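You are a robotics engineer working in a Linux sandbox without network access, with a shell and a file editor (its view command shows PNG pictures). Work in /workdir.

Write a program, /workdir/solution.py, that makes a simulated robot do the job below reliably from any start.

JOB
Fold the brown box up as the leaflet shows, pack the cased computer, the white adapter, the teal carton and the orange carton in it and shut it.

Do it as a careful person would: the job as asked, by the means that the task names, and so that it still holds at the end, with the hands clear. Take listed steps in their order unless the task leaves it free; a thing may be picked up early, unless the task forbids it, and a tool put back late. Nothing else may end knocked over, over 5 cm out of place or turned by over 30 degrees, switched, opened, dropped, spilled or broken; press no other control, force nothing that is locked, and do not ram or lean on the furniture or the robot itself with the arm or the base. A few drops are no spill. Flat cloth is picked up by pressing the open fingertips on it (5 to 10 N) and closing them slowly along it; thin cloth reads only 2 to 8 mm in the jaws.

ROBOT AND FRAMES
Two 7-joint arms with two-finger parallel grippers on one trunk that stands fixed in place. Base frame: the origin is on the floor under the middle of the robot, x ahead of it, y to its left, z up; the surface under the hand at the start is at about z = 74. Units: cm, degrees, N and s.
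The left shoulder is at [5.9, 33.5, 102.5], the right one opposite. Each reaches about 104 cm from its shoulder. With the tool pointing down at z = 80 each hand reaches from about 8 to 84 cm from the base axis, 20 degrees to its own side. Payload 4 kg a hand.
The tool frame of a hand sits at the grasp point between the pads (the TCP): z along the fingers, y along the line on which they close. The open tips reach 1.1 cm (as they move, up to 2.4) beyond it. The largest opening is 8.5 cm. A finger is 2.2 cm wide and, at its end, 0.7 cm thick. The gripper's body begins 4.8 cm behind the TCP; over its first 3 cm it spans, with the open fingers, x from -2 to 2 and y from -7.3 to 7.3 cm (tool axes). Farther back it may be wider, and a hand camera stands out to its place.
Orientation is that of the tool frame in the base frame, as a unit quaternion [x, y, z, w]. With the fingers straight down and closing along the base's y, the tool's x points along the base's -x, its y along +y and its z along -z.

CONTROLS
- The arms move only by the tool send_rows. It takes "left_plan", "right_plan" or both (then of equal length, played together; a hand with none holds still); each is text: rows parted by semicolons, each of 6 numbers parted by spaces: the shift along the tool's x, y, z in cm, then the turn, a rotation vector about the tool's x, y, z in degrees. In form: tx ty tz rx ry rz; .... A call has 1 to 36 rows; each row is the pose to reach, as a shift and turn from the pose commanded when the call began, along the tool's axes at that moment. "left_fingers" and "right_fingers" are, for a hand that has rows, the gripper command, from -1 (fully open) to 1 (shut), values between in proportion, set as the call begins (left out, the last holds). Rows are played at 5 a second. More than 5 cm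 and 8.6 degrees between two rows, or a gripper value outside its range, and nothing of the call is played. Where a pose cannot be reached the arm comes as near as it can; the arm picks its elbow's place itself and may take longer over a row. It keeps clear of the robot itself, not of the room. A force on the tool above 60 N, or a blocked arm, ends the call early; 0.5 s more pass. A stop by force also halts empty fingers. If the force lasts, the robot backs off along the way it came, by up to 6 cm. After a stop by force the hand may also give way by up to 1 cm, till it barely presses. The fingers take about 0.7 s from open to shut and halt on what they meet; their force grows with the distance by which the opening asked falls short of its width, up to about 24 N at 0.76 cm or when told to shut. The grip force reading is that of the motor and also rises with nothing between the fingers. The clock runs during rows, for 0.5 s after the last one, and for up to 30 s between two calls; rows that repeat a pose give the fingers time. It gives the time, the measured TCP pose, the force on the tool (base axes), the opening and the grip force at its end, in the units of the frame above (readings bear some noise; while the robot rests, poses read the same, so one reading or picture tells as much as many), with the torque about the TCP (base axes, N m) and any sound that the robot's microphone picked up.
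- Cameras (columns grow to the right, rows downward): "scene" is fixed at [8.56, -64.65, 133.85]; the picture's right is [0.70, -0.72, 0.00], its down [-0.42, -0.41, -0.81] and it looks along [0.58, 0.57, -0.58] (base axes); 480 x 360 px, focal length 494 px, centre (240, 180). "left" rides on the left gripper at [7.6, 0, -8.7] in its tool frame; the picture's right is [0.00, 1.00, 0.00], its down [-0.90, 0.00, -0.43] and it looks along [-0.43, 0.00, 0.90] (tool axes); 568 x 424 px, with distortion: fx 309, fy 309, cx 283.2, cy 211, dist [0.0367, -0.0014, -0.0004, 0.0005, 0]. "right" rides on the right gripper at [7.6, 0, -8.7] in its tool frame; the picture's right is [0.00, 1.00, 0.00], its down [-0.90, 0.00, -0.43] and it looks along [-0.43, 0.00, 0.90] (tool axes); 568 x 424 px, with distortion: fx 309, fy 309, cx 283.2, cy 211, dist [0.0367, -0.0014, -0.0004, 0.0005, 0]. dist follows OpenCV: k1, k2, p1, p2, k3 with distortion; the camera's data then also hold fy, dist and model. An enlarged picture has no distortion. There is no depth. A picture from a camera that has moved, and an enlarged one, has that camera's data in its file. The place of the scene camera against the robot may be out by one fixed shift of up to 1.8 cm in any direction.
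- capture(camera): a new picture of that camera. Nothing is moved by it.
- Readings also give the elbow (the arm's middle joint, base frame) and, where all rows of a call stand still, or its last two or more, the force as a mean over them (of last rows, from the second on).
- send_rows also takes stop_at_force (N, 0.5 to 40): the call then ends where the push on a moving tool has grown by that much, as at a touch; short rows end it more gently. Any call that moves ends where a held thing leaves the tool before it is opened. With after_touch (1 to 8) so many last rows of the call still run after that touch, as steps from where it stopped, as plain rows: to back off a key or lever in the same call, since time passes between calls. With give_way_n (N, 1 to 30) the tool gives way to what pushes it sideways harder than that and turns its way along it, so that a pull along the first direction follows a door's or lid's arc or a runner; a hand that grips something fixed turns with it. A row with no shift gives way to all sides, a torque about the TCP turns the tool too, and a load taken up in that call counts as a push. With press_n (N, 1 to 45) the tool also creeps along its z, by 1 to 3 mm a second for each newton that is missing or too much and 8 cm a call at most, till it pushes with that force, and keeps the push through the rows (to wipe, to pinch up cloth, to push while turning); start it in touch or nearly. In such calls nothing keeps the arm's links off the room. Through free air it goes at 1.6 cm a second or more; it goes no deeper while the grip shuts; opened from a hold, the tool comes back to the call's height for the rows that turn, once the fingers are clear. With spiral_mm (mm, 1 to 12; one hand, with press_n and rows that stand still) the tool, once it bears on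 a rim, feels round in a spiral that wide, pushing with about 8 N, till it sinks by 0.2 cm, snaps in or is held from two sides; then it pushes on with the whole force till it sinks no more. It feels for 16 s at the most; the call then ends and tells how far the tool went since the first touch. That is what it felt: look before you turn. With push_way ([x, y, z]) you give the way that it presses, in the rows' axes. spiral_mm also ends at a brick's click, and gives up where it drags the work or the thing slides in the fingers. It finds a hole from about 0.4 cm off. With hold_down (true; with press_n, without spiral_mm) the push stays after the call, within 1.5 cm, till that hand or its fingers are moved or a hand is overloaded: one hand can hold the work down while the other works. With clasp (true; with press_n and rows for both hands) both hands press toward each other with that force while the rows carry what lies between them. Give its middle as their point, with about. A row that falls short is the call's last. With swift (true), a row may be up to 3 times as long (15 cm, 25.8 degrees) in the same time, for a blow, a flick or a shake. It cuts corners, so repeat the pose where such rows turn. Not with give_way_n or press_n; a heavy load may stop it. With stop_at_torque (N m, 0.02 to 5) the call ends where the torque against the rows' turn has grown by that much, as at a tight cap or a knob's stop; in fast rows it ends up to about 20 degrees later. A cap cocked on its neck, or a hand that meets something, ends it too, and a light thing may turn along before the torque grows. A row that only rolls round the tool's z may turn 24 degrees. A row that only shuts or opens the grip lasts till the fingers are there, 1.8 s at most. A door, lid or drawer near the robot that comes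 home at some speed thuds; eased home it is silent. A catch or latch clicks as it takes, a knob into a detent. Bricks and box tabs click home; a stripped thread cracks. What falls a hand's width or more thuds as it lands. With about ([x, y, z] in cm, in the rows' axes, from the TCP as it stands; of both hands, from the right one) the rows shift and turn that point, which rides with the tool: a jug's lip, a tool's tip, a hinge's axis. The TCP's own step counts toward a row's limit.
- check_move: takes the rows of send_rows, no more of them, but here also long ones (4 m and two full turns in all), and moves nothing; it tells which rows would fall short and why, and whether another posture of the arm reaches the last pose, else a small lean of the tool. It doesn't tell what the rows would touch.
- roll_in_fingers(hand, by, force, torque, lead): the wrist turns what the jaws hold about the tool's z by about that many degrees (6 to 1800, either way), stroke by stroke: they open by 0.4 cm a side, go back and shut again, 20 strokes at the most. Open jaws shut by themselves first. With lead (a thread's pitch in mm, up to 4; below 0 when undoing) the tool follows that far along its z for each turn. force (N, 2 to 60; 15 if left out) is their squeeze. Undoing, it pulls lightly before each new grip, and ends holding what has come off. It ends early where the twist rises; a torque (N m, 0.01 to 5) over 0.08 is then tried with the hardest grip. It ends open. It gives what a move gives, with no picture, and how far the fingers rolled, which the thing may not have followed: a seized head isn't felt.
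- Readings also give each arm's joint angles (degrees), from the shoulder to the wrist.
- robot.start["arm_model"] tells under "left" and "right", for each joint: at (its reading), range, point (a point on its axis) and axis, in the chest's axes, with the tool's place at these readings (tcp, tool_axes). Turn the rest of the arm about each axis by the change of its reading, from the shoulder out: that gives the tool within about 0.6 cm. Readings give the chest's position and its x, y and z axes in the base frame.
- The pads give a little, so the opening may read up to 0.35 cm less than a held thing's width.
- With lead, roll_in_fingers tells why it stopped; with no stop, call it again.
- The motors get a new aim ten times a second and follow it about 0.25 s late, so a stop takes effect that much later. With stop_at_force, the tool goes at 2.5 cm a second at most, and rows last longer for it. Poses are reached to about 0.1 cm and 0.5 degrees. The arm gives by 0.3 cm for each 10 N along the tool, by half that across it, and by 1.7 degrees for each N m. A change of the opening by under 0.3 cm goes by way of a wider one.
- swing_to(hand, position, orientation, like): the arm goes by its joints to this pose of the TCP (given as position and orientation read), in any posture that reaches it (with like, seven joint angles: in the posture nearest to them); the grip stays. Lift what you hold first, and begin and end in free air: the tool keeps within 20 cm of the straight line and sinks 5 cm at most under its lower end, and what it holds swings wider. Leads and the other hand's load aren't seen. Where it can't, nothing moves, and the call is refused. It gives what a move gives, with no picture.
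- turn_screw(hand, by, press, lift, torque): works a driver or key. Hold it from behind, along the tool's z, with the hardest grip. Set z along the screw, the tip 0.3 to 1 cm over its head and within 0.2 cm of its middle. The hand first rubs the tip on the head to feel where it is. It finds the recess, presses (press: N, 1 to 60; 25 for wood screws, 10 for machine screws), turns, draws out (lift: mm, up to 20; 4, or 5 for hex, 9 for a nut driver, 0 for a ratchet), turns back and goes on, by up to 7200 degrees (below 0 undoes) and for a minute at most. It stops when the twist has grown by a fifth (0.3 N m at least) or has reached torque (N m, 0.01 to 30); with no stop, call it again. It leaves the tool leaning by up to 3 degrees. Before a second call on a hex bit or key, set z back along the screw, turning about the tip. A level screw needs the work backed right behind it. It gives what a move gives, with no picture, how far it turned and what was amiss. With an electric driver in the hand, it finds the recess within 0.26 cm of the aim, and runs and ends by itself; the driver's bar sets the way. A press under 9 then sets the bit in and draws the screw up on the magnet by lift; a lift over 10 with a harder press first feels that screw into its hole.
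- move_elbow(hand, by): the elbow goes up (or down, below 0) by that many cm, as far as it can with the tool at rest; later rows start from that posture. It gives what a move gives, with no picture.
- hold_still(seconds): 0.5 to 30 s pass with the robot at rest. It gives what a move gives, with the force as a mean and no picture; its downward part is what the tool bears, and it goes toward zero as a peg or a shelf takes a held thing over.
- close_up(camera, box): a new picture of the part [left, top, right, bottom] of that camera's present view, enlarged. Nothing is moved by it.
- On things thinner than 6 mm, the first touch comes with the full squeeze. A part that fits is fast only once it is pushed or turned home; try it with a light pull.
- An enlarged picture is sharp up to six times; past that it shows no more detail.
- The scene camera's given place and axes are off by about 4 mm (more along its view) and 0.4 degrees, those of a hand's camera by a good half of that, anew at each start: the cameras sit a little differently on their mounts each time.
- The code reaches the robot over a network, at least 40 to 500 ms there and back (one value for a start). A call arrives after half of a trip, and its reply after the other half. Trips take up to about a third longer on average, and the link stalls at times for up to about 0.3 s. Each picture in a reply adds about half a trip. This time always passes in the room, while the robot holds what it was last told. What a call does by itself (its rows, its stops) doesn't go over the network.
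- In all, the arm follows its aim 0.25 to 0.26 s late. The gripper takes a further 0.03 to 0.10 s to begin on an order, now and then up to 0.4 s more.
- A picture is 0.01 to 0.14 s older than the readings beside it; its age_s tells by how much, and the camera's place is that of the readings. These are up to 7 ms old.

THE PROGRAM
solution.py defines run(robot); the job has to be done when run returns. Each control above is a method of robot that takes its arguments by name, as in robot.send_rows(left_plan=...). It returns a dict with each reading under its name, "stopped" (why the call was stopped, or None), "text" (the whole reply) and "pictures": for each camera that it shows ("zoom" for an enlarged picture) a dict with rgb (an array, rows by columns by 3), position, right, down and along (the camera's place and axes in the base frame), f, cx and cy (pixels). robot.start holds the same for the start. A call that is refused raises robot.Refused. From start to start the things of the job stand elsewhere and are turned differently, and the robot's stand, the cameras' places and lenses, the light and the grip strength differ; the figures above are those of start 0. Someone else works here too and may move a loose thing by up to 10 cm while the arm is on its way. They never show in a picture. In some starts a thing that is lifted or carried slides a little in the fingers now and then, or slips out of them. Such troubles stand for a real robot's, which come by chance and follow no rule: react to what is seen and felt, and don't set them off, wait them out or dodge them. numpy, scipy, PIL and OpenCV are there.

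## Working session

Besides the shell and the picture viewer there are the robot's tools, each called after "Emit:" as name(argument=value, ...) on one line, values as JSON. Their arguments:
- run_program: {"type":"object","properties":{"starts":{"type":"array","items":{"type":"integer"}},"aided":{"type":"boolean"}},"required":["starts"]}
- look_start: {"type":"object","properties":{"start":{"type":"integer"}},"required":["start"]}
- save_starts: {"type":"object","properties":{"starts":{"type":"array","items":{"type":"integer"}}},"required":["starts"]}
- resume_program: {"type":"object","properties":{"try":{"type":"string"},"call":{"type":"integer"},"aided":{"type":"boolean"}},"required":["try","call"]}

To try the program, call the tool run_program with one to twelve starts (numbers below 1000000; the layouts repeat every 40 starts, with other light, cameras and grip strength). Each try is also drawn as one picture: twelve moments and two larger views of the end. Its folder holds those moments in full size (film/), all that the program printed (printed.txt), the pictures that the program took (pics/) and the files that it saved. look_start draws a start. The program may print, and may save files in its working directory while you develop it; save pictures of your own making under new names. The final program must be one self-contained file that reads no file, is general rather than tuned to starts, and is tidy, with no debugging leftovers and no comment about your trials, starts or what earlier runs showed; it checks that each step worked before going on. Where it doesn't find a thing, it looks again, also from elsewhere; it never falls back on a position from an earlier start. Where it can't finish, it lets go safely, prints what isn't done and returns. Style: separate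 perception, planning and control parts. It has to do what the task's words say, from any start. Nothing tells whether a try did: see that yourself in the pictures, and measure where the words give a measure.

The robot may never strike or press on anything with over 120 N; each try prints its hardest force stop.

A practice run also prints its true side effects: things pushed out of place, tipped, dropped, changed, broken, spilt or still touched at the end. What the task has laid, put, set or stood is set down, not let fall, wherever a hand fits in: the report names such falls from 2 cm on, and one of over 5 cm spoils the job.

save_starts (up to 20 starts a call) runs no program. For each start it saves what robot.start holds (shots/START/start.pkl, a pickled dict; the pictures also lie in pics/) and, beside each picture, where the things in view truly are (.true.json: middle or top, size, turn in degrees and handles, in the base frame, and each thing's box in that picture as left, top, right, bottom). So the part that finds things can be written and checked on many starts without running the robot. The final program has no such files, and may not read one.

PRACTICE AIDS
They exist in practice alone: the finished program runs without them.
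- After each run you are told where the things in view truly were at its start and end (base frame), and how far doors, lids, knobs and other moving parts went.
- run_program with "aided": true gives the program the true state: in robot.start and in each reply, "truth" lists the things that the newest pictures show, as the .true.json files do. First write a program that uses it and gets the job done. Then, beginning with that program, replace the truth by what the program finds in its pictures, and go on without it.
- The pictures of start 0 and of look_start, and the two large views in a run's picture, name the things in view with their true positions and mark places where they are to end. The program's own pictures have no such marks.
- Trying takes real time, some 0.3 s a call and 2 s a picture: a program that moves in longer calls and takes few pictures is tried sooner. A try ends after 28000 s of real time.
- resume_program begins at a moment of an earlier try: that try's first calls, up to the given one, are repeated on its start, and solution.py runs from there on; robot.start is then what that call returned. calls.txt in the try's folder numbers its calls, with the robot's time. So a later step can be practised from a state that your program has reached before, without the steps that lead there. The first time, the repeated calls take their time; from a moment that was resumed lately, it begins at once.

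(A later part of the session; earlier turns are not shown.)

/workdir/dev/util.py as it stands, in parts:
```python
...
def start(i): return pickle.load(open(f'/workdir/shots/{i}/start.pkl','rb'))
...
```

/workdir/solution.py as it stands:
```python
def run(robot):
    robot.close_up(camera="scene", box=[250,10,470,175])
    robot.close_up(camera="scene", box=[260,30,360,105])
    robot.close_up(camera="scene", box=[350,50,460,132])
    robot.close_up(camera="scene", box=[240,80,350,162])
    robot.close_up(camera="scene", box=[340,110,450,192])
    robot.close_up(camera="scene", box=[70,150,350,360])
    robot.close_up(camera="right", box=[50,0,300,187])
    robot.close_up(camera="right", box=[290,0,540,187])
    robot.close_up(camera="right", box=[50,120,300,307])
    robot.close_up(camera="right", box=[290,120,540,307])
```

View /workdir/dev/a.png

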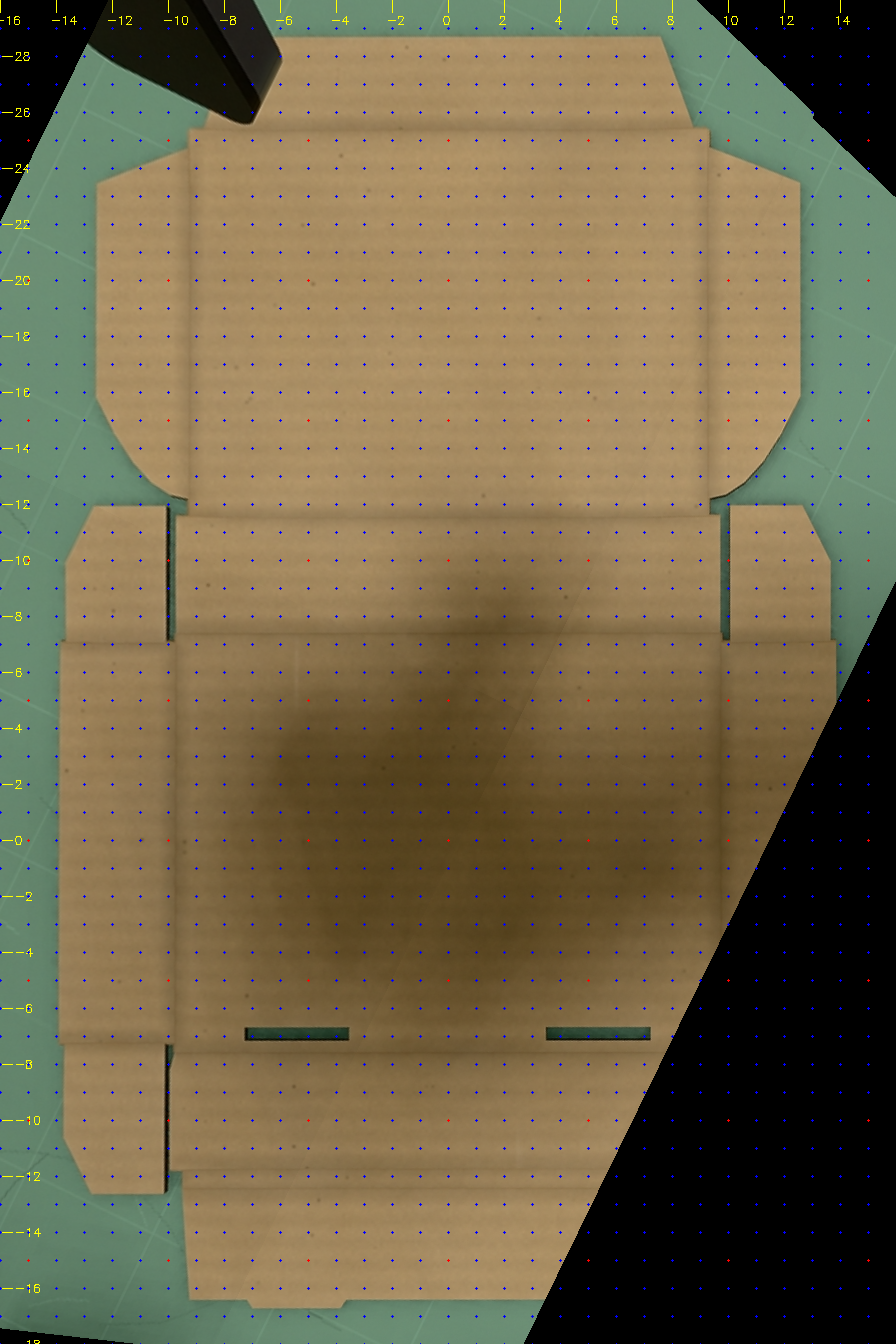

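View /workdir/dev/m2.png

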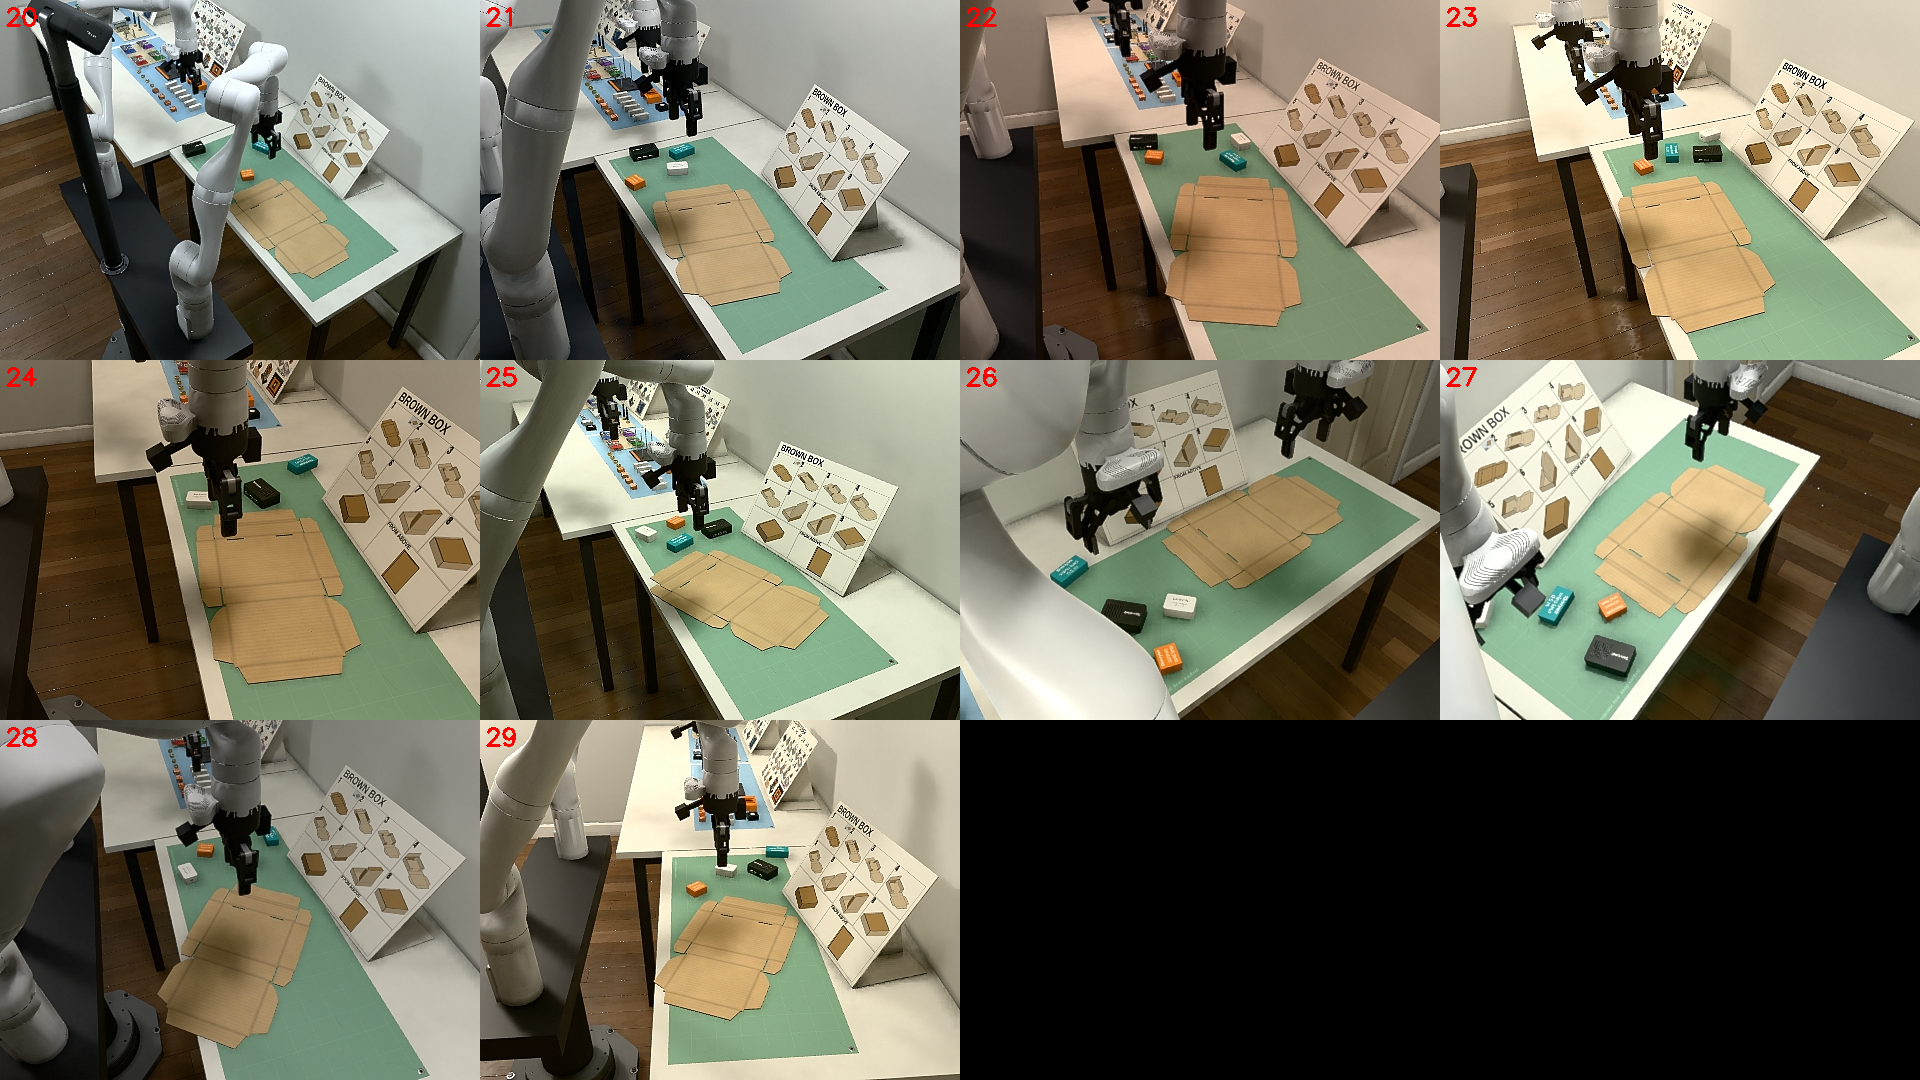

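```bash
cd /workdir; cat > dev/lib0.py <<'E'
import numpy as np, cv2, time
from scipy.spatial.transform import Rotation as Rot
np.set_printoptions(precision=2, suppress=True, linewidth=200)
UP=np.array([0,0,1.]); TIP=2.4
def unit(v): v=np.asarray(v,float); return v/np.linalg.norm(v)
def rot(axis,deg): return Rot.from_rotvec(unit(axis)*np.radians(deg)).as_matrix()
def hd(deg): a=np.radians(deg); return np.array([np.cos(a),np.sin(a),0])
def ori(cam,lean=0,toward=0):
    x=hd(cam); z=-UP; R=np.stack([x,np.cross(z,x),z],1)
    return rot(np.cross(UP,hd(toward)),lean)@R
class Box:
    def __init__(s,c,yaw,z=74.0): s.o=np.array([c[0],c[1],z]); s.yaw=yaw; s.R=rot(UP,yaw)
    def p(s,*v): return s.o+s.R@np.array(v,float)
    def pose(s,tip,R,off=(0,0,TIP)):
        R=s.R@R; return (s.p(*tip)-R@np.array(off,float),R)
    def loc(s,p): return s.R.T@(np.asarray(p)-s.o)
def interp(a,b,t): 
    return (a[0]+(b[0]-a[0])*t, a[1]@Rot.from_rotvec(Rot.from_matrix(a[1].T@b[1]).as_rotvec()*t).as_matrix())
def ang(a,b): return np.degrees(Rot.from_matrix(a.T@b).magnitude())
class Rig:
    def __init__(s,robot):
        s.r=robot; s.last=robot.start; s.cmd={h:s.meas(h) for h in ('left','right')}; s.T={}; s.n=0; s.note(robot.start); s.box=None
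    def meas(s,h): return (np.array(s.last[h+'_position'],float),Rot.from_quat(s.last[h+'_orientation']).as_matrix())
    def force(s,h): return np.array(s.last[h+'_ft_force'],float)
    def note(s,o):
        if 'left_position' in o: s.last=o
        t=o.get('truth')
        if t:
            if isinstance(t,dict): t=t.get('things',t)
            s.fresh=set()
            for x in t: s.T[x['name']]=x; s.fresh.add(x['name'])
        return o
    def call(s,name,**k):
        s.n+=1; return s.note(getattr(s.r,name)(**k))
    def sync(s,*hs):
        for h in hs or ('left','right'): s.cmd[h]=s.meas(h)
    def go(s,left=None,right=None,step=4.0,turn=8.0,lf=None,rf=None,**k):
        P={h:(p if isinstance(p,list) else [p]) for h,p in (('left',left),('right',right)) if p is not None}
        n=max(len(p) for p in P.values()); rows={h:[] for h in P}; cur=dict(s.cmd)
        for i in range(n):
            tg={h:p[min(i,len(p)-1)] for h,p in P.items()}
            m=max(1,int(np.ceil(max(max(np.linalg.norm(tg[h][0]-cur[h][0])/step,ang(tg[h][1],cur[h][1])/turn) for h in P))))
            for h in P: rows[h]+=[interp(cur[h],tg[h],(j+1)/m) for j in range(m)]; cur[h]=tg[h]
        N=len(next(iter(rows.values())))
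        for a in range(0,N,36):
            kw=dict(k)
            for h in P:
                p0,R0=s.cmd[h]
                kw[h+'_plan']='; '.join(' '.join(f'{v:.3f}' for v in np.r_[R0.T@(p-p0),np.degrees(Rot.from_matrix(R0.T@R).as_rotvec())]) for p,R in rows[h][a:a+36])
                f=lf if h=='left' else rf
                if f is not None: kw[h+'_fingers']=f
            o=s.call('send_rows',**kw)
            if o['stopped']:
                print('  STOP',s.n,o['stopped']); s.sync(*P); return o
            for h in P: s.cmd[h]=rows[h][a:a+36][-1]
        return o
    def tbox(s):
        b=s.T['brown box']; s.box=Box(b['centre'],b['yaw']); return s.box
    def angles(s):
        ab={'right side':'RS','left side':'LS','right front ear':'RFE','left front ear':'LFE','right back ear':'RBE','left back ear':'LBE','front wall':'FW','wall top':'WT','inner wall':'IW','back wall':'BW','lid':'LID','right lid wing':'RW','left lid wing':'LW','lid flap':'LF'}
        o=' '.join(f"{v}{s.T['brown box '+k]['now']:.0f}{'' if 'brown box '+k in s.fresh else '?'}" for k,v in ab.items() if 'brown box '+k in s.T and abs(s.T['brown box '+k]['now'])>0.7)
        b=s.T.get('brown box')
        return o+(f" box{b['centre']} {b['yaw']} t{b['tilt']}" if b else '')
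    def log(s,tag,hands=('left','right')):
        o=f"[{s.n}] {tag} "
        for h in hands:
            p,R=s.meas(h); b=s.box
            o+=f"{h[0].upper()} tip{b.loc(p+R[:,2]*TIP)} e{b.R.T@(p-s.cmd[h][0])} F{np.round(b.R.T@s.force(h),1)} "
        print(o+s.angles())
E
cat > dev/e.py <<'E'
def run(robot):
    g=Rig(robot); B=g.tbox()
    print(type(robot.start['truth']), len(robot.start['truth']), sorted(g.T))
    # box frame: cam azimuth 0 = +x of box (toward the robot)
    RL=ori(0,25,-90); RR=ori(-90,0,0)
    o=g.go(left=B.pose((-2,-3,14),RL),right=B.pose((15.5,2,14),RR),lf=1,rf=1)
    print(o['text']); print(o.keys(), o['pictures'].keys()); g.log('above')
    g.go(left=B.pose((-2,-3,1.5),RL),right=B.pose((15.5,2,1.2),RR)); g.log('low')
    o=g.go(right=B.pose((15.5,2,-1),RR),step=0.2,stop_at_force=3); print(o['text']); g.log('touch')
    g.go(right=B.pose((15.5,2,0.6),RR)); g.log('up')
    for z in (0.3,0.2,0.1,0.0,-0.1,-0.2):
        g.go(right=[B.pose((15.5,2,z),RR)]*3); g.log(f'z{z}',['right'])
    g.go(right=B.pose((15.5,2,0.08),RR))
    o=g.go(left=B.pose((-2,-3,-1),RL),step=0.2,stop_at_force=3); g.log('touchL')
    o=g.go(left=[g.cmd['left']]*8,press_n=20,hold_down=True); print(o['text']); g.sync('left'); g.log('hold')
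    for x in (15.0,14.6,14.4,14.2,14.0,13.8):
        g.go(right=[B.pose((x,2,0.08),RR)]*3); g.log(f'x{x}',['right'])
    g.call('close_up',camera='right',box=[150,200,420,400])
    for a in (3,6,10,15,20,30,45,60,75,90):
        r=np.radians(a)
        g.go(right=[B.pose((9.65+0.7+3.5*np.cos(r),2,0.08+3.5*np.sin(r)),RR)]*3); g.call('capture',camera='scene'); g.log(f'a{a}',['right'])
    g.go(right=B.pose((16,2,5),RR)); g.call('capture',camera='scene'); g.log('rel')
    g.call('hold_still',seconds=10); g.call('capture',camera='scene'); g.log('rel')
E
cat dev/lib0.py dev/e.py > solution.py
```

```text
(no output)
```

Emit:
run_program(starts=[27], aided=true)

```text
start 27: the program ran to its end; ended at 54 s after 44 calls; force stops 0; side effects: kit box is still touched; picture: runs/004_start27/film.png
truly, at the start (base frame, cm): brown box middle [50.8, -18.1, 74.1], turned 177.0 degrees; cased computer middle [45.3, 10.6, 75.3], turned 16.0 degrees; brown box inside top [50.8, -18.3, 74.3], turned 177.0 degrees; white adapter middle [73.0, 17.8, 75.2], turned 124.0 degrees; teal carton middle [61.2, 8.2, 75.2], turned 102.0 degrees; orange carton middle [51.7, 2.2, 75.1], turned 65.0 degrees; brown box back wall middle [50.3, -27.6, 74.1], turned to -0.0 degrees (shut 90.0, open 0.0); brown box right back ear middle [38.6, -26.9, 74.1], turned to 0.0 degrees (shut 90.0, open 0.0); brown box lid middle [49.8, -36.5, 74.1], turned to 0.0 degrees (shut 90.0, open 0.0); brown box right side middle [39.1, -17.5, 74.1], turned to 0.0 degrees (shut 90.0, open 0.0); brown box right lid wing middle [39.0, -36.2, 74.1], turned to 0.0 degrees (shut 90.0, open 0.0); brown box left back ear middle [62.0, -28.2, 74.1], turned to 0.0 degrees (shut 90.0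, open 0.0); brown box left side middle [62.5, -18.8, 74.1], turned to 0.0 degrees (shut 90.0, open 0.0); brown box left lid wing middle [60.5, -37.4, 74.1], turned to 0.0 degrees (shut 90.0, open 0.0); brown box front wall middle [51.4, -8.7, 74.1], turned to -0.0 degrees (shut 90.0, open 0.0); brown box lid flap middle [49.3, -45.0, 74.1], turned to 0.0 degrees (shut 90.0, open 0.0)
truly, at the end (base frame, cm): brown box middle [51.1, -18.8, 74.1], turned 177.0 degrees; cased computer middle [45.3, 10.6, 75.3], turned 16.0 degrees; brown box inside top [51.1, -18.9, 74.3], turned 177.0 degrees; white adapter middle [73.0, 17.8, 75.2], turned 124.0 degrees; teal carton middle [61.2, 8.2, 75.2], turned 102.0 degrees; orange carton middle [51.7, 2.2, 75.1], turned 65.0 degrees; brown box front wall middle [51.7, -9.3, 74.2], turned to 0.0 degrees (shut 90.0, open 0.0); brown box wall top middle [51.8, -6.9, 74.2], turned to -0.0 degrees (shut 90.0, open 0.0); brown box right side middle [39.4, -18.1, 74.2], turned to 0.1 degrees (shut 90.0, open 0.0); brown box inner wall middle [51.9, -4.6, 74.2], turned to -0.0 degrees (shut 90.0, open 0.0); brown box left side middle [62.8, -19.4, 74.1], turned to 0.0 degrees (shut 90.0, open 0.0); brown box left front ear middle [63.3, -9.8, 74.2], turned to 0.0 degrees (shut 90.0, open 0.0); brown box right back ear middle [38.9, -27.5, 74.2], turned to 0.1 degrees (shut 90.0, open 0.0); brown box back wall middle [50.6, -28.2, 74.1], turned to 0.0 degrees (shut 90.0, open 0.0); brown box right front ear middle [40.0, -8.5, 74.2], turned to 0.0 degrees (shut 90.0, open 0.0); brown box left back ear middle [62.2, -28.8, 74.2], turned to 0.0 degrees (shut 90.0, open 0.0)
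truly, parts that move: brown box back wall turns from 90 (shut) to 0 (open) degrees: -0 at the start, -0 to -0 on the way, 0 at the end; brown box right back ear turns from 90 (shut) to 0 (open) degrees: 0 at the start, 0 to 0.1 on the way, 0.1 at the end; brown box lid turns from 90 (shut) to 0 (open) degrees: 0 at the start, 0 to 0 on the way, 0 at the end; brown box right side turns from 90 (shut) to 0 (open) degrees: 0 at the start, 0 to 2.3 on the way, 0.1 at the end; brown box right lid wing turns from 90 (shut) to 0 (open) degrees: 0 at the start, 0 to 0 on the way, 0 at the end; brown box left back ear turns from 90 (shut) to 0 (open) degrees: 0 at the start, 0 to 0 on the way, 0 at the end; brown box left side turns from 90 (shut) to 0 (open) degrees: 0 at the start, 0 to 0 on the way, 0 at the end; brown box left lid wing turns from 90 (shut) to 0 (open) degrees: 0 at the start, 0 to 0 on the way, 0 at the end
grasp_force: 28.3
right_joint angles: [13.0, 35.2, -16.2, 129.5, 30.2, 18.8, 31.9]
right_elbow: [29.53, -28.3, 137.02]
left joints allow a turn about the tool's z of: [60.0, -360.0]
chest position: [-0.02, 0.02, 102.48]
chest axes: [[1.0, 0.0, 0.0003], [0.0, 1.0, -0.0002], [-0.0003, 0.0002, 1.0]]
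[13] hold L tip[-2.17 -2.56  0.31] e[0. 0. 0.] F[ 2.5 -6.2 18.3] R tip[15.55  1.98  0.  ] e[ 0.06 -0.02 -0.08] F[0.1 0.1 0. ]  box[51.1, -18.6, 74.1] 177.0 t0
[14] x15.0 R tip[15.05  1.95  0.05] e[ 0.05 -0.05 -0.03] F[-0.3  0.3  0. ]  box[51.1, -18.6, 74.1] 177.0 t0
[15] x14.6 R tip[14.67  2.01  0.04] e[ 0.07  0.01 -0.04] F[ 0.1 -0.5  0.1]  box[51.1, -18.6, 74.1] 177.0 t0
[16] x14.4 R tip[14.51  2.03  0.  ] e[ 0.11  0.02 -0.08] F[-0.2 -0.4 -0.5]  box[51.1, -18.6, 74.1] 177.0 t0
[17] x14.2 R tip[14.3   1.95  0.01] e[ 0.11 -0.05 -0.07] F[0.3 0.3 0.5]  box[51.1, -18.6, 74.1] 177.0 t0
[18] x14.0 R tip[14.07  1.94 -0.01] e[ 0.08 -0.06 -0.09] F[-0.1 -0.9  1.4]  box[51.1, -18.6, 74.1] 177.0 t0
[19] x13.8 R tip[14.03  1.99 -0.01] e[ 0.23 -0.01 -0.09] F[ 3.2 -0.   0.4]  box[51.1, -18.7, 74.1] 177.0 t0
[22] a3 R tip[13.97  2.01  0.19] e[ 0.13  0.   -0.07] F[ 2.5  1.3 -0.4]  box[51.1, -18.7, 74.1] 177.0 t0
[24] a6 R tip[13.92  1.92  0.37] e[ 0.09 -0.08 -0.08] F[ 0.5  0.5 -0.2]  box[51.1, -18.7, 74.1] 177.0 t0
[26] a10 R tip[13.87  1.98  0.58] e[ 0.08 -0.02 -0.11] F[ 0.2 -0.6  0.3]  box[51.1, -18.7, 74.1] 177.0 t0
[28] a15 R tip[13.77  1.98  0.9 ] e[ 0.04 -0.02 -0.09] F[ 0.8  0.8 -0.1]  box[51.1, -18.7, 74.1] 177.0 t0
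[30] a20 R tip[13.72  1.97  1.22] e[ 0.09 -0.03 -0.06] F[-0.5 -0.   0.4]  box[51.1, -18.7, 74.1] 177.0 t0
[32] a30 R tip[13.45  2.03  1.77] e[ 0.07  0.03 -0.06] F[-0.4 -0.   0. ]  box[51.1, -18.7, 74.1] 177.0 t0
[34] a45 R tip[12.92  1.99  2.47] e[ 0.1  -0.01 -0.08] F[-0.3 -1.   0.2]  box[51.1, -18.7, 74.1] 177.0 t0
[36] a60 R tip[12.23  1.95  3.02] e[ 0.14 -0.06 -0.09] F[-0.   0.1 -0.2]  box[51.1, -18.7, 74.1] 177.0 t0
[38] a75 R tip[11.35  2.01  3.41] e[ 0.09  0.01 -0.05] F[-0.5  0.3 -0.5]  box[51.1, -18.7, 74.1] 177.0 t0
[40] a90 R tip[10.43  2.01  3.56] e[ 0.08  0.01 -0.02] F[-0.1 -0.1 -0.7]  box[51.1, -18.7, 74.1] 177.0 t0
[42] rel L tip[-2.23 -2.41  0.32] e[-0.05  0.14  0.  ] F[ 2.1 -6.1 19.5] R tip[16.19  1.97  5.01] e[ 0.2  -0.03  0.01] F[ 0.7 -1.1 -0.6]  box[51.1, -18.7, 74.1] 177.0 t0
[44] rel L tip[-2.25 -2.37  0.31] e[-0.07  0.18 -0.01] F[ 1.8 -5.2 19.3] R tip[16.18  1.98  4.99] e[ 0.18 -0.02 -0.01] F[-0.7  0.2  0.4]  box[51.1, -18.7, 74.1] 177.0 t0
```

```bash
cd /workdir; D=$(ls -d runs/* | tail -1); echo $D; cat $D/printed.txt; ls $D/pics | grep png | tr '\n' ' '
```

```text
runs/004_start27
<class 'list'> 16 ['brown box', 'brown box back wall', 'brown box front wall', 'brown box inside', 'brown box left back ear', 'brown box left lid wing', 'brown box left side', 'brown box lid', 'brown box lid flap', 'brown box right back ear', 'brown box right lid wing', 'brown box right side', 'cased computer', 'orange carton', 'teal carton', 'white adapter']
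clock: 3.2
left_position: [52.96, -14.25, 90.06]
left_orientation: [0.025, 0.976, -0.216, -0.006]
left_ft_force: [0.2, -0.8, 0.2]
left_wrist_torque: [0.02, -0.02, 0.01]
left_opening: 0.01
left_grasp_force: 31.0
left_joint angles: [14.9, 54.2, -46.0, 68.4, 20.6, 52.0, 131.5]
left_elbow: [38.67, 24.85, 127.48]
right_position: [35.19, -19.28, 90.37]
right_orientation: [0.725, 0.688, -0.002, 0.002]
right_ft_force: [0.3, -0.2, -0.2]
right_wrist_torque: [0.0, 0.01, 0.01]
right_opening: 0.0
right_grasp_force: 28.1
right_joint angles: [-1.4, 16.7, -32.5, 120.0, 12.6, 46.6, 48.2]
right_elbow: [17.72, -33.88, 142.95]
left joints allow a turn about the tool's z of: [60.0, -350.0]
right joints allow a turn about the tool's z of: [320.0, -200.0]
chest position: [0.01, 0.0, 102.48]
chest axes: [[1.0, -0.0001, 0.0], [0.0001, 1.0, 0.0], [0.0, 0.0, 1.0]]
dict_keys(['stopped', 'text', 'clock', 'left_position', 'left_orientation', 'left_ft_force', 'left_wrist_torque', 'left_opening', 'left_grasp_force', 'left_joint angles', 'left_elbow', 'right_position', 'right_orientation', 'right_ft_force', 'right_wrist_torque', 'right_opening', 'right_grasp_force', 'right_joint angles', 'right_elbow', "left joints allow a turn about the tool's z of", "right joints allow a turn about the tool's z of", 'chest position', 'chest axes', 'truth', 'pictures']) dict_keys([])
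[1] above L tip[-1.95 -2.95 13.88] e[ 0.04  0.06 -0.12] F[-0.2  0.8  0.2] R tip[15.53  2.01 13.97] e[ 0.03 -0.   -0.03] F[-0.3  0.2 -0.2]  box[50.8, -18.1, 74.1] 177.0 t0
[2] low L tip[-2.01 -3.02  1.6 ] e[-0.01 -0.03  0.09] F[0.8 0.6 0.9] R tip[15.38  1.89  1.06] e[-0.13 -0.11 -0.14] F[-0.3 -1.  -0.5]  box[50.8, -18.1, 74.1] 177.0 t0
  STOP 3 stopped in row 9 (right hand): the force on the tool changed by as much as was asked; the commanded pose now lies on the row's line, as far along as the tool got
clock: 6.9
left_position: [52.98, -14.09, 77.65]
left_orientation: [0.024, 0.976, -0.217, -0.006]
left_ft_force: [-0.5, 0.6, -0.5]
left_wrist_torque: [-0.04, -0.01, -0.01]
left_opening: 0.01
left_grasp_force: 31.6
left_joint angles: [15.5, 63.6, -41.9, 74.1, 25.1, 38.0, 131.7]
left_elbow: [42.59, 23.73, 121.38]
right_position: [35.2, -19.21, 76.4]
right_orientation: [0.725, 0.689, 0.0, 0.001]
right_ft_force: [0.0, 0.0, 0.6]
right_wrist_torque: [0.02, -0.01, -0.01]
right_opening: 0.0
right_grasp_force: 28.1
right_joint angles: [13.1, 35.2, -16.2, 129.3, 30.1, 18.9, 31.9]
right_elbow: [29.51, -28.12, 137.26]
right joints allow a turn about the tool's z of: [310.0, -190.0]
chest position: [0.01, 0.0, 102.48]
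chest axes: [[1.0, 0.0, 0.0], [0.0, 1.0, 0.0], [0.0, 0.0, 1.0]]
stopped in row 9 (right hand): the force on the tool changed by as much as was asked; the commanded pose now lies on the row's line, as far along as the tool got
[3] touch L tip[-1.97 -3.1   1.48] e[ 0.03 -0.1  -0.03] F[ 0.5 -0.6 -0.5] R tip[15.52  1.93  0.  ] e[0. 0. 0.] F[0.  0.  0.6]  box[50.8, -18.1, 74.1] 177.0 t0
[4] up L tip[-1.97 -3.09  1.48] e[ 0.03 -0.09 -0.03] F[ 0.1 -0.5  0.2] R tip[15.52  2.07  0.57] e[ 0.02  0.07 -0.03] F[ 0.4 -0.6  0.1]  box[50.8, -18.1, 74.1] 177.0 t0
[5] z0.3 R tip[15.55  1.97  0.27] e[ 0.06 -0.03 -0.03] F[ 0.7 -0.7  0.6]  box[50.8, -18.1, 74.1] 177.0 t0
[6] z0.2 R tip[15.48  2.08  0.17] e[-0.02  0.07 -0.03] F[-0.4 -0.1  0.8]  box[50.8, -18.1, 74.1] 177.0 t0
[7] z0.1 R tip[15.49  2.08  0.06] e[-0.01  0.07 -0.04] F[-0.1 -0.   0.3]  box[50.8, -18.1, 74.1] 177.0 t0
[8] z0.0 R tip[15.52  1.99 -0.01] e[ 0.03 -0.01 -0.01] F[-0.  -1.3  0.4]  box[50.8, -18.1, 74.1] 177.0 t0
[9] z-0.1 R tip[15.52  1.99 -0.02] e[ 0.03 -0.01  0.08] F[0.3 1.2 2.8]  box[50.8, -18.1, 74.1] 177.0 t0
[10] z-0.2 R tip[15.53  1.99 -0.02] e[ 0.04 -0.01  0.18] F[1.1 0.1 5. ]  box[50.8, -18.1, 74.1] 177.0 t0
  STOP 12 stopped in row 8 (left hand): the force on the tool changed by as much as was asked; the commanded pose now lies on the row's line, as far along as the tool got
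[12] touchL L tip[-1.89 -3.11  0.45] e[0. 0. 0.] F[-0.2 -1.   1.5] R tip[15.52  1.99 -0.01] e[ 0.03 -0.01 -0.09] F[ 0.4  0.2 -0.1]  box[50.8, -18.1, 74.1] 177.0 t0
clock: 20.3
left_position: [53.14, -14.63, 76.48]
left_orientation: [0.025, 0.975, -0.22, -0.002]
left_ft_force: [-2.2, 6.3, 18.3]
left_mean force: [-1.84, 5.5, 14.88]
left_still pressing with: 20
left_wrist_torque: [0.03, 0.06, -0.05]
left_opening: 0.01
left_grasp_force: 31.4
left_joint angles: [16.1, 64.8, -41.5, 73.7, 25.8, 36.6, 131.5]
left_elbow: [42.76, 23.06, 120.74]
right_position: [35.16, -19.26, 76.4]
right_orientation: [0.725, 0.689, 0.0, 0.001]
right_ft_force: [-0.1, -0.1, 0.0]
right_mean force: [-0.04, -0.07, 0.01]
right_wrist_torque: [-0.01, 0.0, -0.04]
right_opening: 0.0
right_grasp_force: 28.3
right_joint angles: [13.0, 35.2, -16.2, 129.5, 30.2, 18.8, 31.9]
right_elbow: [29.53, -28.3, 137.02]
left joints allow a turn about the tool's z of: [60.0, -360.0]
chest position: [-0.02, 0.02, 102.48]
chest axes: [[1.0, 0.0, 0.0003], [0.0, 1.0, -0.0002], [-0.0003, 0.0002, 1.0]]
[13] hold L tip[-2.17 -2.56  0.31] e[0. 0. 0.] F[ 2.5 -6.2 18.3] R tip[15.55  1.98  0.  ] e[ 0.06 -0.02 -0.08] F[0.1 0.1 0. ]  box[51.1, -18.6, 74.1] 177.0 t0
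[14] x15.0 R tip[15.05  1.95  0.05] e[ 0.05 -0.05 -0.03] F[-0.3  0.3  0. ]  box[51.1, -18.6, 74.1] 177.0 t0
[15] x14.6 R tip[14.67  2.01  0.04] e[ 0.07  0.01 -0.04] F[ 0.1 -0.5  0.1]  box[51.1, -18.6, 74.1] 177.0 t0
[16] x14.4 R tip[14.51  2.03  0.  ] e[ 0.11  0.02 -0.08] F[-0.2 -0.4 -0.5]  box[51.1, -18.6, 74.1] 177.0 t0
[17] x14.2 R tip[14.3   1.95  0.01] e[ 0.11 -0.05 -0.07] F[0.3 0.3 0.5]  box[51.1, -18.6, 74.1] 177.0 t0
[18] x14.0 R tip[14.07  1.94 -0.01] e[ 0.08 -0.06 -0.09] F[-0.1 -0.9  1.4]  box[51.1, -18.6, 74.1] 177.0 t0
[19] x13.8 R tip[14.03  1.99 -0.01] e[ 0.23 -0.01 -0.09] F[ 3.2 -0.   0.4]  box[51.1, -18.7, 74.1] 177.0 t0
[22] a3 R tip[13.97  2.01  0.19] e[ 0.13  0.   -0.07] F[ 2.5  1.3 -0.4]  box[51.1, -18.7, 74.1] 177.0 t0
[24] a6 R tip[13.92  1.92  0.37] e[ 0.09 -0.08 -0.08] F[ 0.5  0.5 -0.2]  box[51.1, -18.7, 74.1] 177.0 t0
[26] a10 R tip[13.87  1.98  0.58] e[ 0.08 -0.02 -0.11] F[ 0.2 -0.6  0.3]  box[51.1, -18.7, 74.1] 177.0 t0
[28] a15 R tip[13.77  1.98  0.9 ] e[ 0.04 -0.02 -0.09] F[ 0.8  0.8 -0.1]  box[51.1, -18.7, 74.1] 177.0 t0
[30] a20 R tip[13.72  1.97  1.22] e[ 0.09 -0.03 -0.06] F[-0.5 -0.   0.4]  box[51.1, -18.7, 74.1] 177.0 t0
[32] a30 R tip[13.45  2.03  1.77] e[ 0.07  0.03 -0.06] F[-0.4 -0.   0. ]  box[51.1, -18.7, 74.1] 177.0 t0
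[34] a45 R tip[12.92  1.99  2.47] e[ 0.1  -0.01 -0.08] F[-0.3 -1.   0.2]  box[51.1, -18.7, 74.1] 177.0 t0
[36] a60 R tip[12.23  1.95  3.02] e[ 0.14 -0.06 -0.09] F[-0.   0.1 -0.2]  box[51.1, -18.7, 74.1] 177.0 t0
[38] a75 R tip[11.35  2.01  3.41] e[ 0.09  0.01 -0.05] F[-0.5  0.3 -0.5]  box[51.1, -18.7, 74.1] 177.0 t0
[40] a90 R tip[10.43  2.01  3.56] e[ 0.08  0.01 -0.02] F[-0.1 -0.1 -0.7]  box[51.1, -18.7, 74.1] 177.0 t0
[42] rel L tip[-2.23 -2.41  0.32] e[-0.05  0.14  0.  ] F[ 2.1 -6.1 19.5] R tip[16.19  1.97  5.01] e[ 0.2  -0.03  0.01] F[ 0.7 -1.1 -0.6]  box[51.1, -18.7, 74.1] 177.0 t0
[44] rel L tip[-2.25 -2.37  0.31] e[-0.07  0.18 -0.01] F[ 1.8 -5.2 19.3] R tip[16.18  1.98  4.99] e[ 0.18 -0.02 -0.01] F[-0.7  0.2  0.4]  box[51.1, -18.7, 74.1] 177.0 t0
000_left.png 000_right.png 000_scene.png 024_zoom.png 027_scene.png 029_scene.png 031_scene.png 033_scene.png 035_scene.png 037_scene.png 039_scene.png 041_scene.png 043_scene.png 045_scene.png 047_scene.png 050_scene.png 
```

View /workdir/runs/004_start27/film.png

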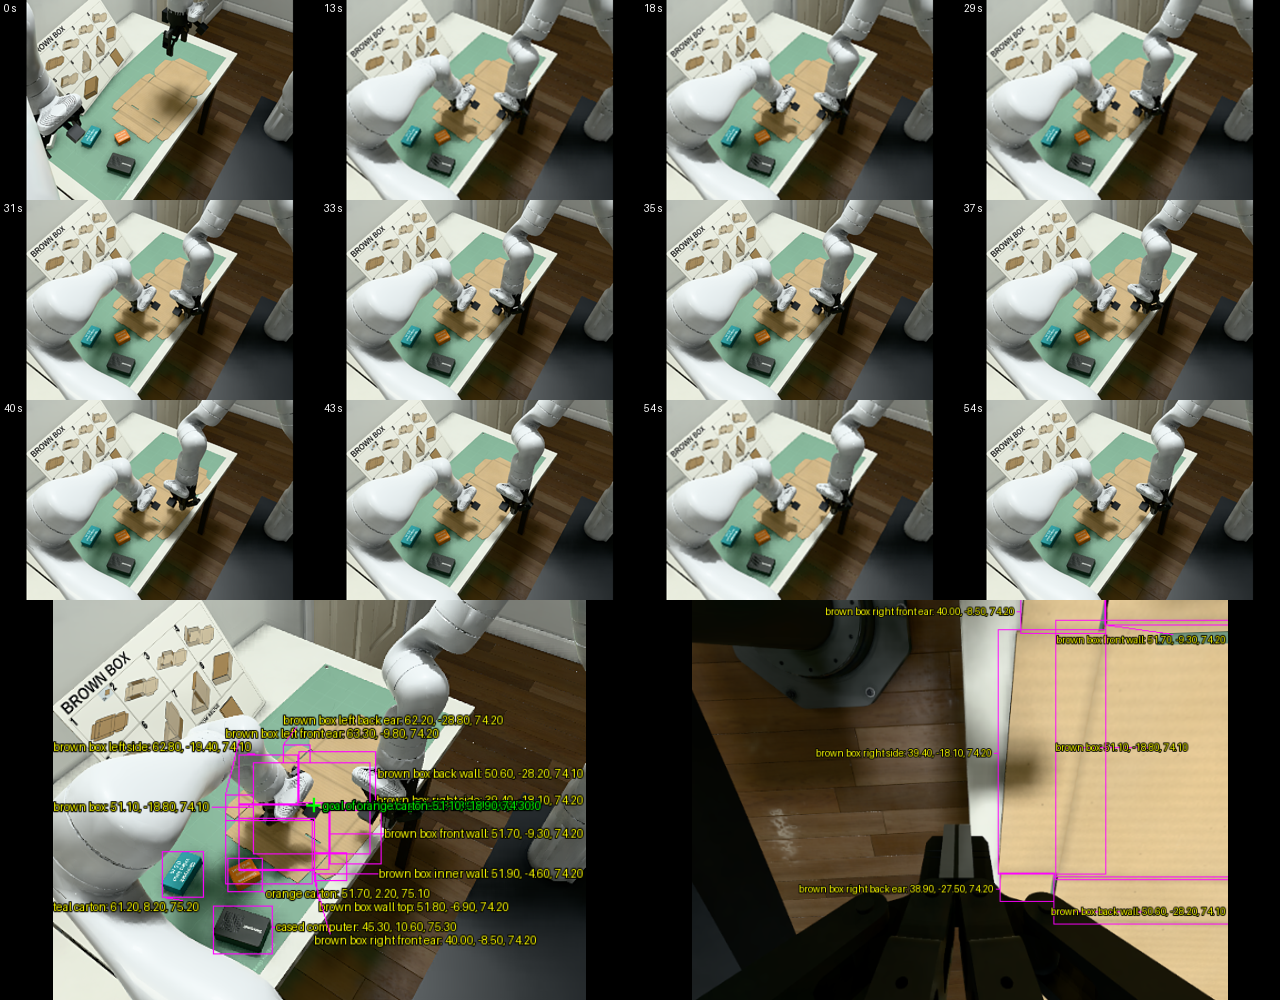

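```bash
cd /workdir; cat > dev/last.sh <<'E'
#!/bin/bash
cd /workdir; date; D=$(ls -d runs/* | tail -${1:-1}); for d in $D; do echo $d; cat $d/printed.txt | tail -${2:-150}; done
E
chmod +x dev/last.sh
cat > dev/e.py <<'E'
def run(robot):
    g=Rig(robot); B=g.tbox()
    RL=ori(0,25,-90); RR=ori(-90,0,0)
    g.go(left=B.pose((3,-3,14),RL),right=B.pose((15.5,4,14),RR),lf=1,rf=1)
    g.go(left=B.pose((3,-3,1.5),RL),right=B.pose((15.5,4,1.2),RR))
    g.go(left=B.pose((3,-3,-0.2),RL),step=0.4); g.log('hold')
    for lean,push in ((0,0.4),(0,0.8),(8,0.4),(8,0.8),(-10,0.5)):
        B=g.tbox()
        RR=ori(-90,lean,0); off=(0,0.62*np.sign(RR[0,1])*-1,TIP)
        z0=max(0,1.25*np.sin(np.radians(lean)))+0.02
        g.go(right=B.pose((14.6,4,1.5),RR,off)); g.go(right=B.pose((14.6,4,z0),RR,off),step=0.5)
        g.go(right=B.pose((13.77-push,4,z0),RR,off),step=0.3); g.log(f'lean{lean} push{push}',['right'])
        for dz in (0.15,0.3,0.6):
            g.go(right=[B.pose((13.77-push,4,z0+dz),RR,off)]*2); g.log(f'  dz{dz}',['right'])
        g.go(right=B.pose((15,4,1.5),RR,off)); g.log('  rel',['right'])
E
cat dev/lib0.py dev/e.py > solution.py
```

```text
(no output)
```

Emit:
run_program(starts=[27], aided=true)

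```text
start 27: the program ran to its end; ended at 45 s after 38 calls; force stops 0; side effects: kit box is still touched; picture: runs/005_start27/film.png
truly, at the start (base frame, cm): brown box middle [50.8, -18.1, 74.1], turned 177.0 degrees; cased computer middle [45.3, 10.6, 75.3], turned 16.0 degrees; brown box inside top [50.8, -18.3, 74.3], turned 177.0 degrees; white adapter middle [73.0, 17.8, 75.2], turned 124.0 degrees; teal carton middle [61.2, 8.2, 75.2], turned 102.0 degrees; orange carton middle [51.7, 2.2, 75.1], turned 65.0 degrees; brown box back wall middle [50.3, -27.6, 74.1], turned to -0.0 degrees (shut 90.0, open 0.0); brown box right back ear middle [38.6, -26.9, 74.1], turned to 0.0 degrees (shut 90.0, open 0.0); brown box lid middle [49.8, -36.5, 74.1], turned to 0.0 degrees (shut 90.0, open 0.0); brown box right side middle [39.1, -17.5, 74.1], turned to 0.0 degrees (shut 90.0, open 0.0); brown box right lid wing middle [39.0, -36.2, 74.1], turned to 0.0 degrees (shut 90.0, open 0.0); brown box left back ear middle [62.0, -28.2, 74.1], turned to 0.0 degrees (shut 90.0, open 0.0); brown box left side middle [62.5, -18.8, 74.1], turned to 0.0 degrees (shut 90.0, open 0.0); brown box left lid wing middle [60.5, -37.4, 74.1], turned to 0.0 degrees (shut 90.0, open 0.0); brown box front wall middle [51.4, -8.7, 74.1], turned to -0.0 degrees (shut 90.0, open 0.0); brown box lid flap middle [49.3, -45.0, 74.1], turned to 0.0 degrees (shut 90.0, open 0.0)
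truly, at the end (base frame, cm): brown box middle [50.9, -18.2, 74.1], turned 177.0 degrees; cased computer middle [45.3, 10.6, 75.3], turned 16.0 degrees; white adapter middle [73.0, 17.8, 75.2], turned 124.0 degrees; teal carton middle [61.2, 8.2, 75.2], turned 102.0 degrees; orange carton middle [51.7, 2.2, 75.1], turned 65.0 degrees; brown box front wall middle [51.4, -8.7, 74.1], turned to 0.0 degrees (shut 90.0, open 0.0); brown box right side middle [39.2, -17.5, 74.1], turned to 0.0 degrees (shut 90.0, open 0.0); brown box right back ear middle [38.7, -26.9, 74.2], turned to 0.1 degrees (shut 90.0, open 0.0); brown box wall top middle [51.5, -6.3, 74.2], turned to -0.0 degrees (shut 90.0, open 0.0); brown box right front ear middle [39.7, -7.9, 74.2], turned to 0.1 degrees (shut 90.0, open 0.0); brown box inner wall middle [51.7, -4.0, 74.2], turned to -0.0 degrees (shut 90.0, open 0.0); brown box back wall middle [50.4, -27.6, 74.1], turned to 0.0 degrees (shut 90.0, open 0.0); brown box left side middle [62.6, -18.8, 74.1], turned to 0.0 degrees (shut 90.0, open 0.0); brown box right lid wing middle [39.1, -36.3, 74.1], turned to 0.0 degrees (shut 90.0, open 0.0); brown box left front ear middle [63.1, -9.2, 74.2], turned to 0.0 degrees (shut 90.0, open 0.0); brown box left back ear middle [62.0, -28.2, 74.2], turned to 0.0 degrees (shut 90.0, open 0.0)
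truly, parts that move: brown box back wall turns from 90 (shut) to 0 (open) degrees: -0 at the start, -0 to -0 on the way, 0 at the end; brown box right back ear turns from 90 (shut) to 0 (open) degrees: 0 at the start, 0 to 0.1 on the way, 0.1 at the end; brown box lid turns from 90 (shut) to 0 (open) degrees: 0 at the start, 0 to 0 on the way, 0 at the end; brown box right side turns from 90 (shut) to 0 (open) degrees: 0 at the start, -0.1 to 0 on the way, 0 at the end; brown box right lid wing turns from 90 (shut) to 0 (open) degrees: 0 at the start, 0 to 0 on the way, 0 at the end; brown box left back ear turns from 90 (shut) to 0 (open) degrees: 0 at the start, 0 to 0 on the way, 0 at the end; brown box left side turns from 90 (shut) to 0 (open) degrees: 0 at the start, 0 to 0 on the way, 0 at the end; brown box left lid wing turns from 90 (shut) to 0 (open) degrees: 0 at the start, 0 to 0 on the way, 0 at the end
    4.    0.34] e[ 0.02 -0.    0.02] F[-0.7  0.5  0.5]  box[50.9, -18.2, 74.1] 177.0 t0
[9]   dz0.6 R tip[14.08  3.94  0.6 ] e[ 0.09 -0.06 -0.02] F[ 0.2 -0.1  1.2]  box[50.9, -18.2, 74.1] 177.0 t0
[10]   rel R tip[15.71  3.97  1.43] e[ 0.09 -0.03 -0.07] F[-0.4 -0.  -0.9]  box[50.9, -18.2, 74.1] 177.0 t0
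[13] lean0 push0.8 R tip[13.77  3.98  0.25] e[ 0.17 -0.02  0.23] F[3.9 0.2 6.3]  box[50.9, -18.2, 74.1] 177.0 t0
[14]   dz0.15 R tip[13.69  3.99  0.26] e[ 0.1  -0.01  0.09] F[2.  0.3 3.8]  box[50.9, -18.2, 74.1] 177.0 t0
[15]   dz0.3 R tip[13.51  4.01  0.27] e[-0.07  0.01 -0.05] F[-0.3  0.9  0. ]  box[50.9, -18.2, 74.1] 177.0 t0
[16]   dz0.6 R tip[13.57  4.    0.65] e[-0.01 -0.    0.03] F[ 0.3 -1.1  0.7]  box[50.9, -18.2, 74.1] 177.0 t0
[17]   rel R tip[15.65  4.01  1.49] e[ 0.04  0.02 -0.01] F[-0.1 -0.2 -0.1]  box[50.9, -18.2, 74.1] 177.0 t0
[20] lean8 push0.4 R tip[14.05  3.98  0.19] e[ 0.07 -0.02  0.09] F[1.6 0.3 3.4]  box[50.9, -18.2, 74.1] 177.0 t0
[21]   dz0.15 R tip[13.94  4.    0.22] e[-0.04  0.   -0.03] F[ 0.9 -0.4  1.6]  box[50.9, -18.2, 74.1] 177.0 t0
[22]   dz0.3 R tip[13.98  4.01  0.39] e[ 0.    0.   -0.01] F[ 0.2 -0.3 -0.5]  box[50.9, -18.2, 74.1] 177.0 t0
[23]   dz0.6 R tip[13.97  4.02  0.71] e[-0.01  0.01  0.01] F[-0.5  0.5 -0.4]  box[50.9, -18.2, 74.1] 177.0 t0
[24]   rel R tip[15.67  4.13  1.42] e[0.07 0.12 0.01] F[ 0.8 -0.1  0.4]  box[50.9, -18.2, 74.1] 177.0 t0
[27] lean8 push0.8 R tip[13.76  3.96  0.25] e[ 0.18 -0.04  0.15] F[3.3 0.3 5.5]  box[50.9, -18.2, 74.1] 177.0 t0
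[28]   dz0.15 R tip[13.64  3.98  0.28] e[ 0.06 -0.02  0.03] F[1.2 0.3 0.8]  box[50.9, -18.2, 74.1] 177.0 t0
[29]   dz0.3 R tip[13.65  4.01  0.38] e[ 0.07  0.01 -0.02] F[ 0.6 -0.3 -0.9]  box[50.9, -18.2, 74.1] 177.0 t0
[30]   dz0.6 R tip[13.58  4.06  0.71] e[-0.    0.05  0.01] F[-0.4  0.5  0.3]  box[50.9, -18.2, 74.1] 177.0 t0
[31]   rel R tip[15.62  4.04  1.46] e[0.01 0.04 0.05] F[-0.4 -0.3  0.4]  box[50.9, -18.2, 74.1] 177.0 t0
[34] lean-10 push0.5 R tip[14.09  3.91  0.32] e[ 0.2  -0.09  0.19] F[ 2.6 -0.3  3.1]  box[50.9, -18.2, 74.1] 177.0 t0
[35]   dz0.15 R tip[13.94  3.96  0.34] e[ 0.06 -0.04  0.06] F[-0.1  0.2  1.7]  box[50.9, -18.2, 74.1] 177.0 t0
[36]   dz0.3 R tip[13.86  4.03  0.47] e[-0.02  0.03  0.04] F[ 0.3  0.  -0.5]  box[50.9, -18.2, 74.1] 177.0 t0
[37]   dz0.6 R tip[13.91  4.02  0.77] e[0.03 0.02 0.04] F[ 0.5 -1.  -0.6]  box[50.9, -18.2, 74.1] 177.0 t0
[38]   rel R tip[15.71  4.03  1.65] e[0.11 0.04 0.04] F[-0.2  0.7 -0.4]  box[50.9, -18.2, 74.1] 177.0 t0
```

```bash
/workdir/dev/last.sh 1 18
```

```text
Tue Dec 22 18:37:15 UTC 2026
runs/005_start27
[15]   dz0.3 R tip[13.51  4.01  0.27] e[-0.07  0.01 -0.05] F[-0.3  0.9  0. ]  box[50.9, -18.2, 74.1] 177.0 t0
[16]   dz0.6 R tip[13.57  4.    0.65] e[-0.01 -0.    0.03] F[ 0.3 -1.1  0.7]  box[50.9, -18.2, 74.1] 177.0 t0
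[17]   rel R tip[15.65  4.01  1.49] e[ 0.04  0.02 -0.01] F[-0.1 -0.2 -0.1]  box[50.9, -18.2, 74.1] 177.0 t0
[20] lean8 push0.4 R tip[14.05  3.98  0.19] e[ 0.07 -0.02  0.09] F[1.6 0.3 3.4]  box[50.9, -18.2, 74.1] 177.0 t0
[21]   dz0.15 R tip[13.94  4.    0.22] e[-0.04  0.   -0.03] F[ 0.9 -0.4  1.6]  box[50.9, -18.2, 74.1] 177.0 t0
[22]   dz0.3 R tip[13.98  4.01  0.39] e[ 0.    0.   -0.01] F[ 0.2 -0.3 -0.5]  box[50.9, -18.2, 74.1] 177.0 t0
[23]   dz0.6 R tip[13.97  4.02  0.71] e[-0.01  0.01  0.01] F[-0.5  0.5 -0.4]  box[50.9, -18.2, 74.1] 177.0 t0
[24]   rel R tip[15.67  4.13  1.42] e[0.07 0.12 0.01] F[ 0.8 -0.1  0.4]  box[50.9, -18.2, 74.1] 177.0 t0
[27] lean8 push0.8 R tip[13.76  3.96  0.25] e[ 0.18 -0.04  0.15] F[3.3 0.3 5.5]  box[50.9, -18.2, 74.1] 177.0 t0
[28]   dz0.15 R tip[13.64  3.98  0.28] e[ 0.06 -0.02  0.03] F[1.2 0.3 0.8]  box[50.9, -18.2, 74.1] 177.0 t0
[29]   dz0.3 R tip[13.65  4.01  0.38] e[ 0.07  0.01 -0.02] F[ 0.6 -0.3 -0.9]  box[50.9, -18.2, 74.1] 177.0 t0
[30]   dz0.6 R tip[13.58  4.06  0.71] e[-0.    0.05  0.01] F[-0.4  0.5  0.3]  box[50.9, -18.2, 74.1] 177.0 t0
[31]   rel R tip[15.62  4.04  1.46] e[0.01 0.04 0.05] F[-0.4 -0.3  0.4]  box[50.9, -18.2, 74.1] 177.0 t0
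[34] lean-10 push0.5 R tip[14.09  3.91  0.32] e[ 0.2  -0.09  0.19] F[ 2.6 -0.3  3.1]  box[50.9, -18.2, 74.1] 177.0 t0
[35]   dz0.15 R tip[13.94  3.96  0.34] e[ 0.06 -0.04  0.06] F[-0.1  0.2  1.7]  box[50.9, -18.2, 74.1] 177.0 t0
[36]   dz0.3 R tip[13.86  4.03  0.47] e[-0.02  0.03  0.04] F[ 0.3  0.  -0.5]  box[50.9, -18.2, 74.1] 177.0 t0
[37]   dz0.6 R tip[13.91  4.02  0.77] e[0.03 0.02 0.04] F[ 0.5 -1.  -0.6]  box[50.9, -18.2, 74.1] 177.0 t0
[38]   rel R tip[15.71  4.03  1.65] e[0.11 0.04 0.04] F[-0.2  0.7 -0.4]  box[50.9, -18.2, 74.1] 177.0 t0
```

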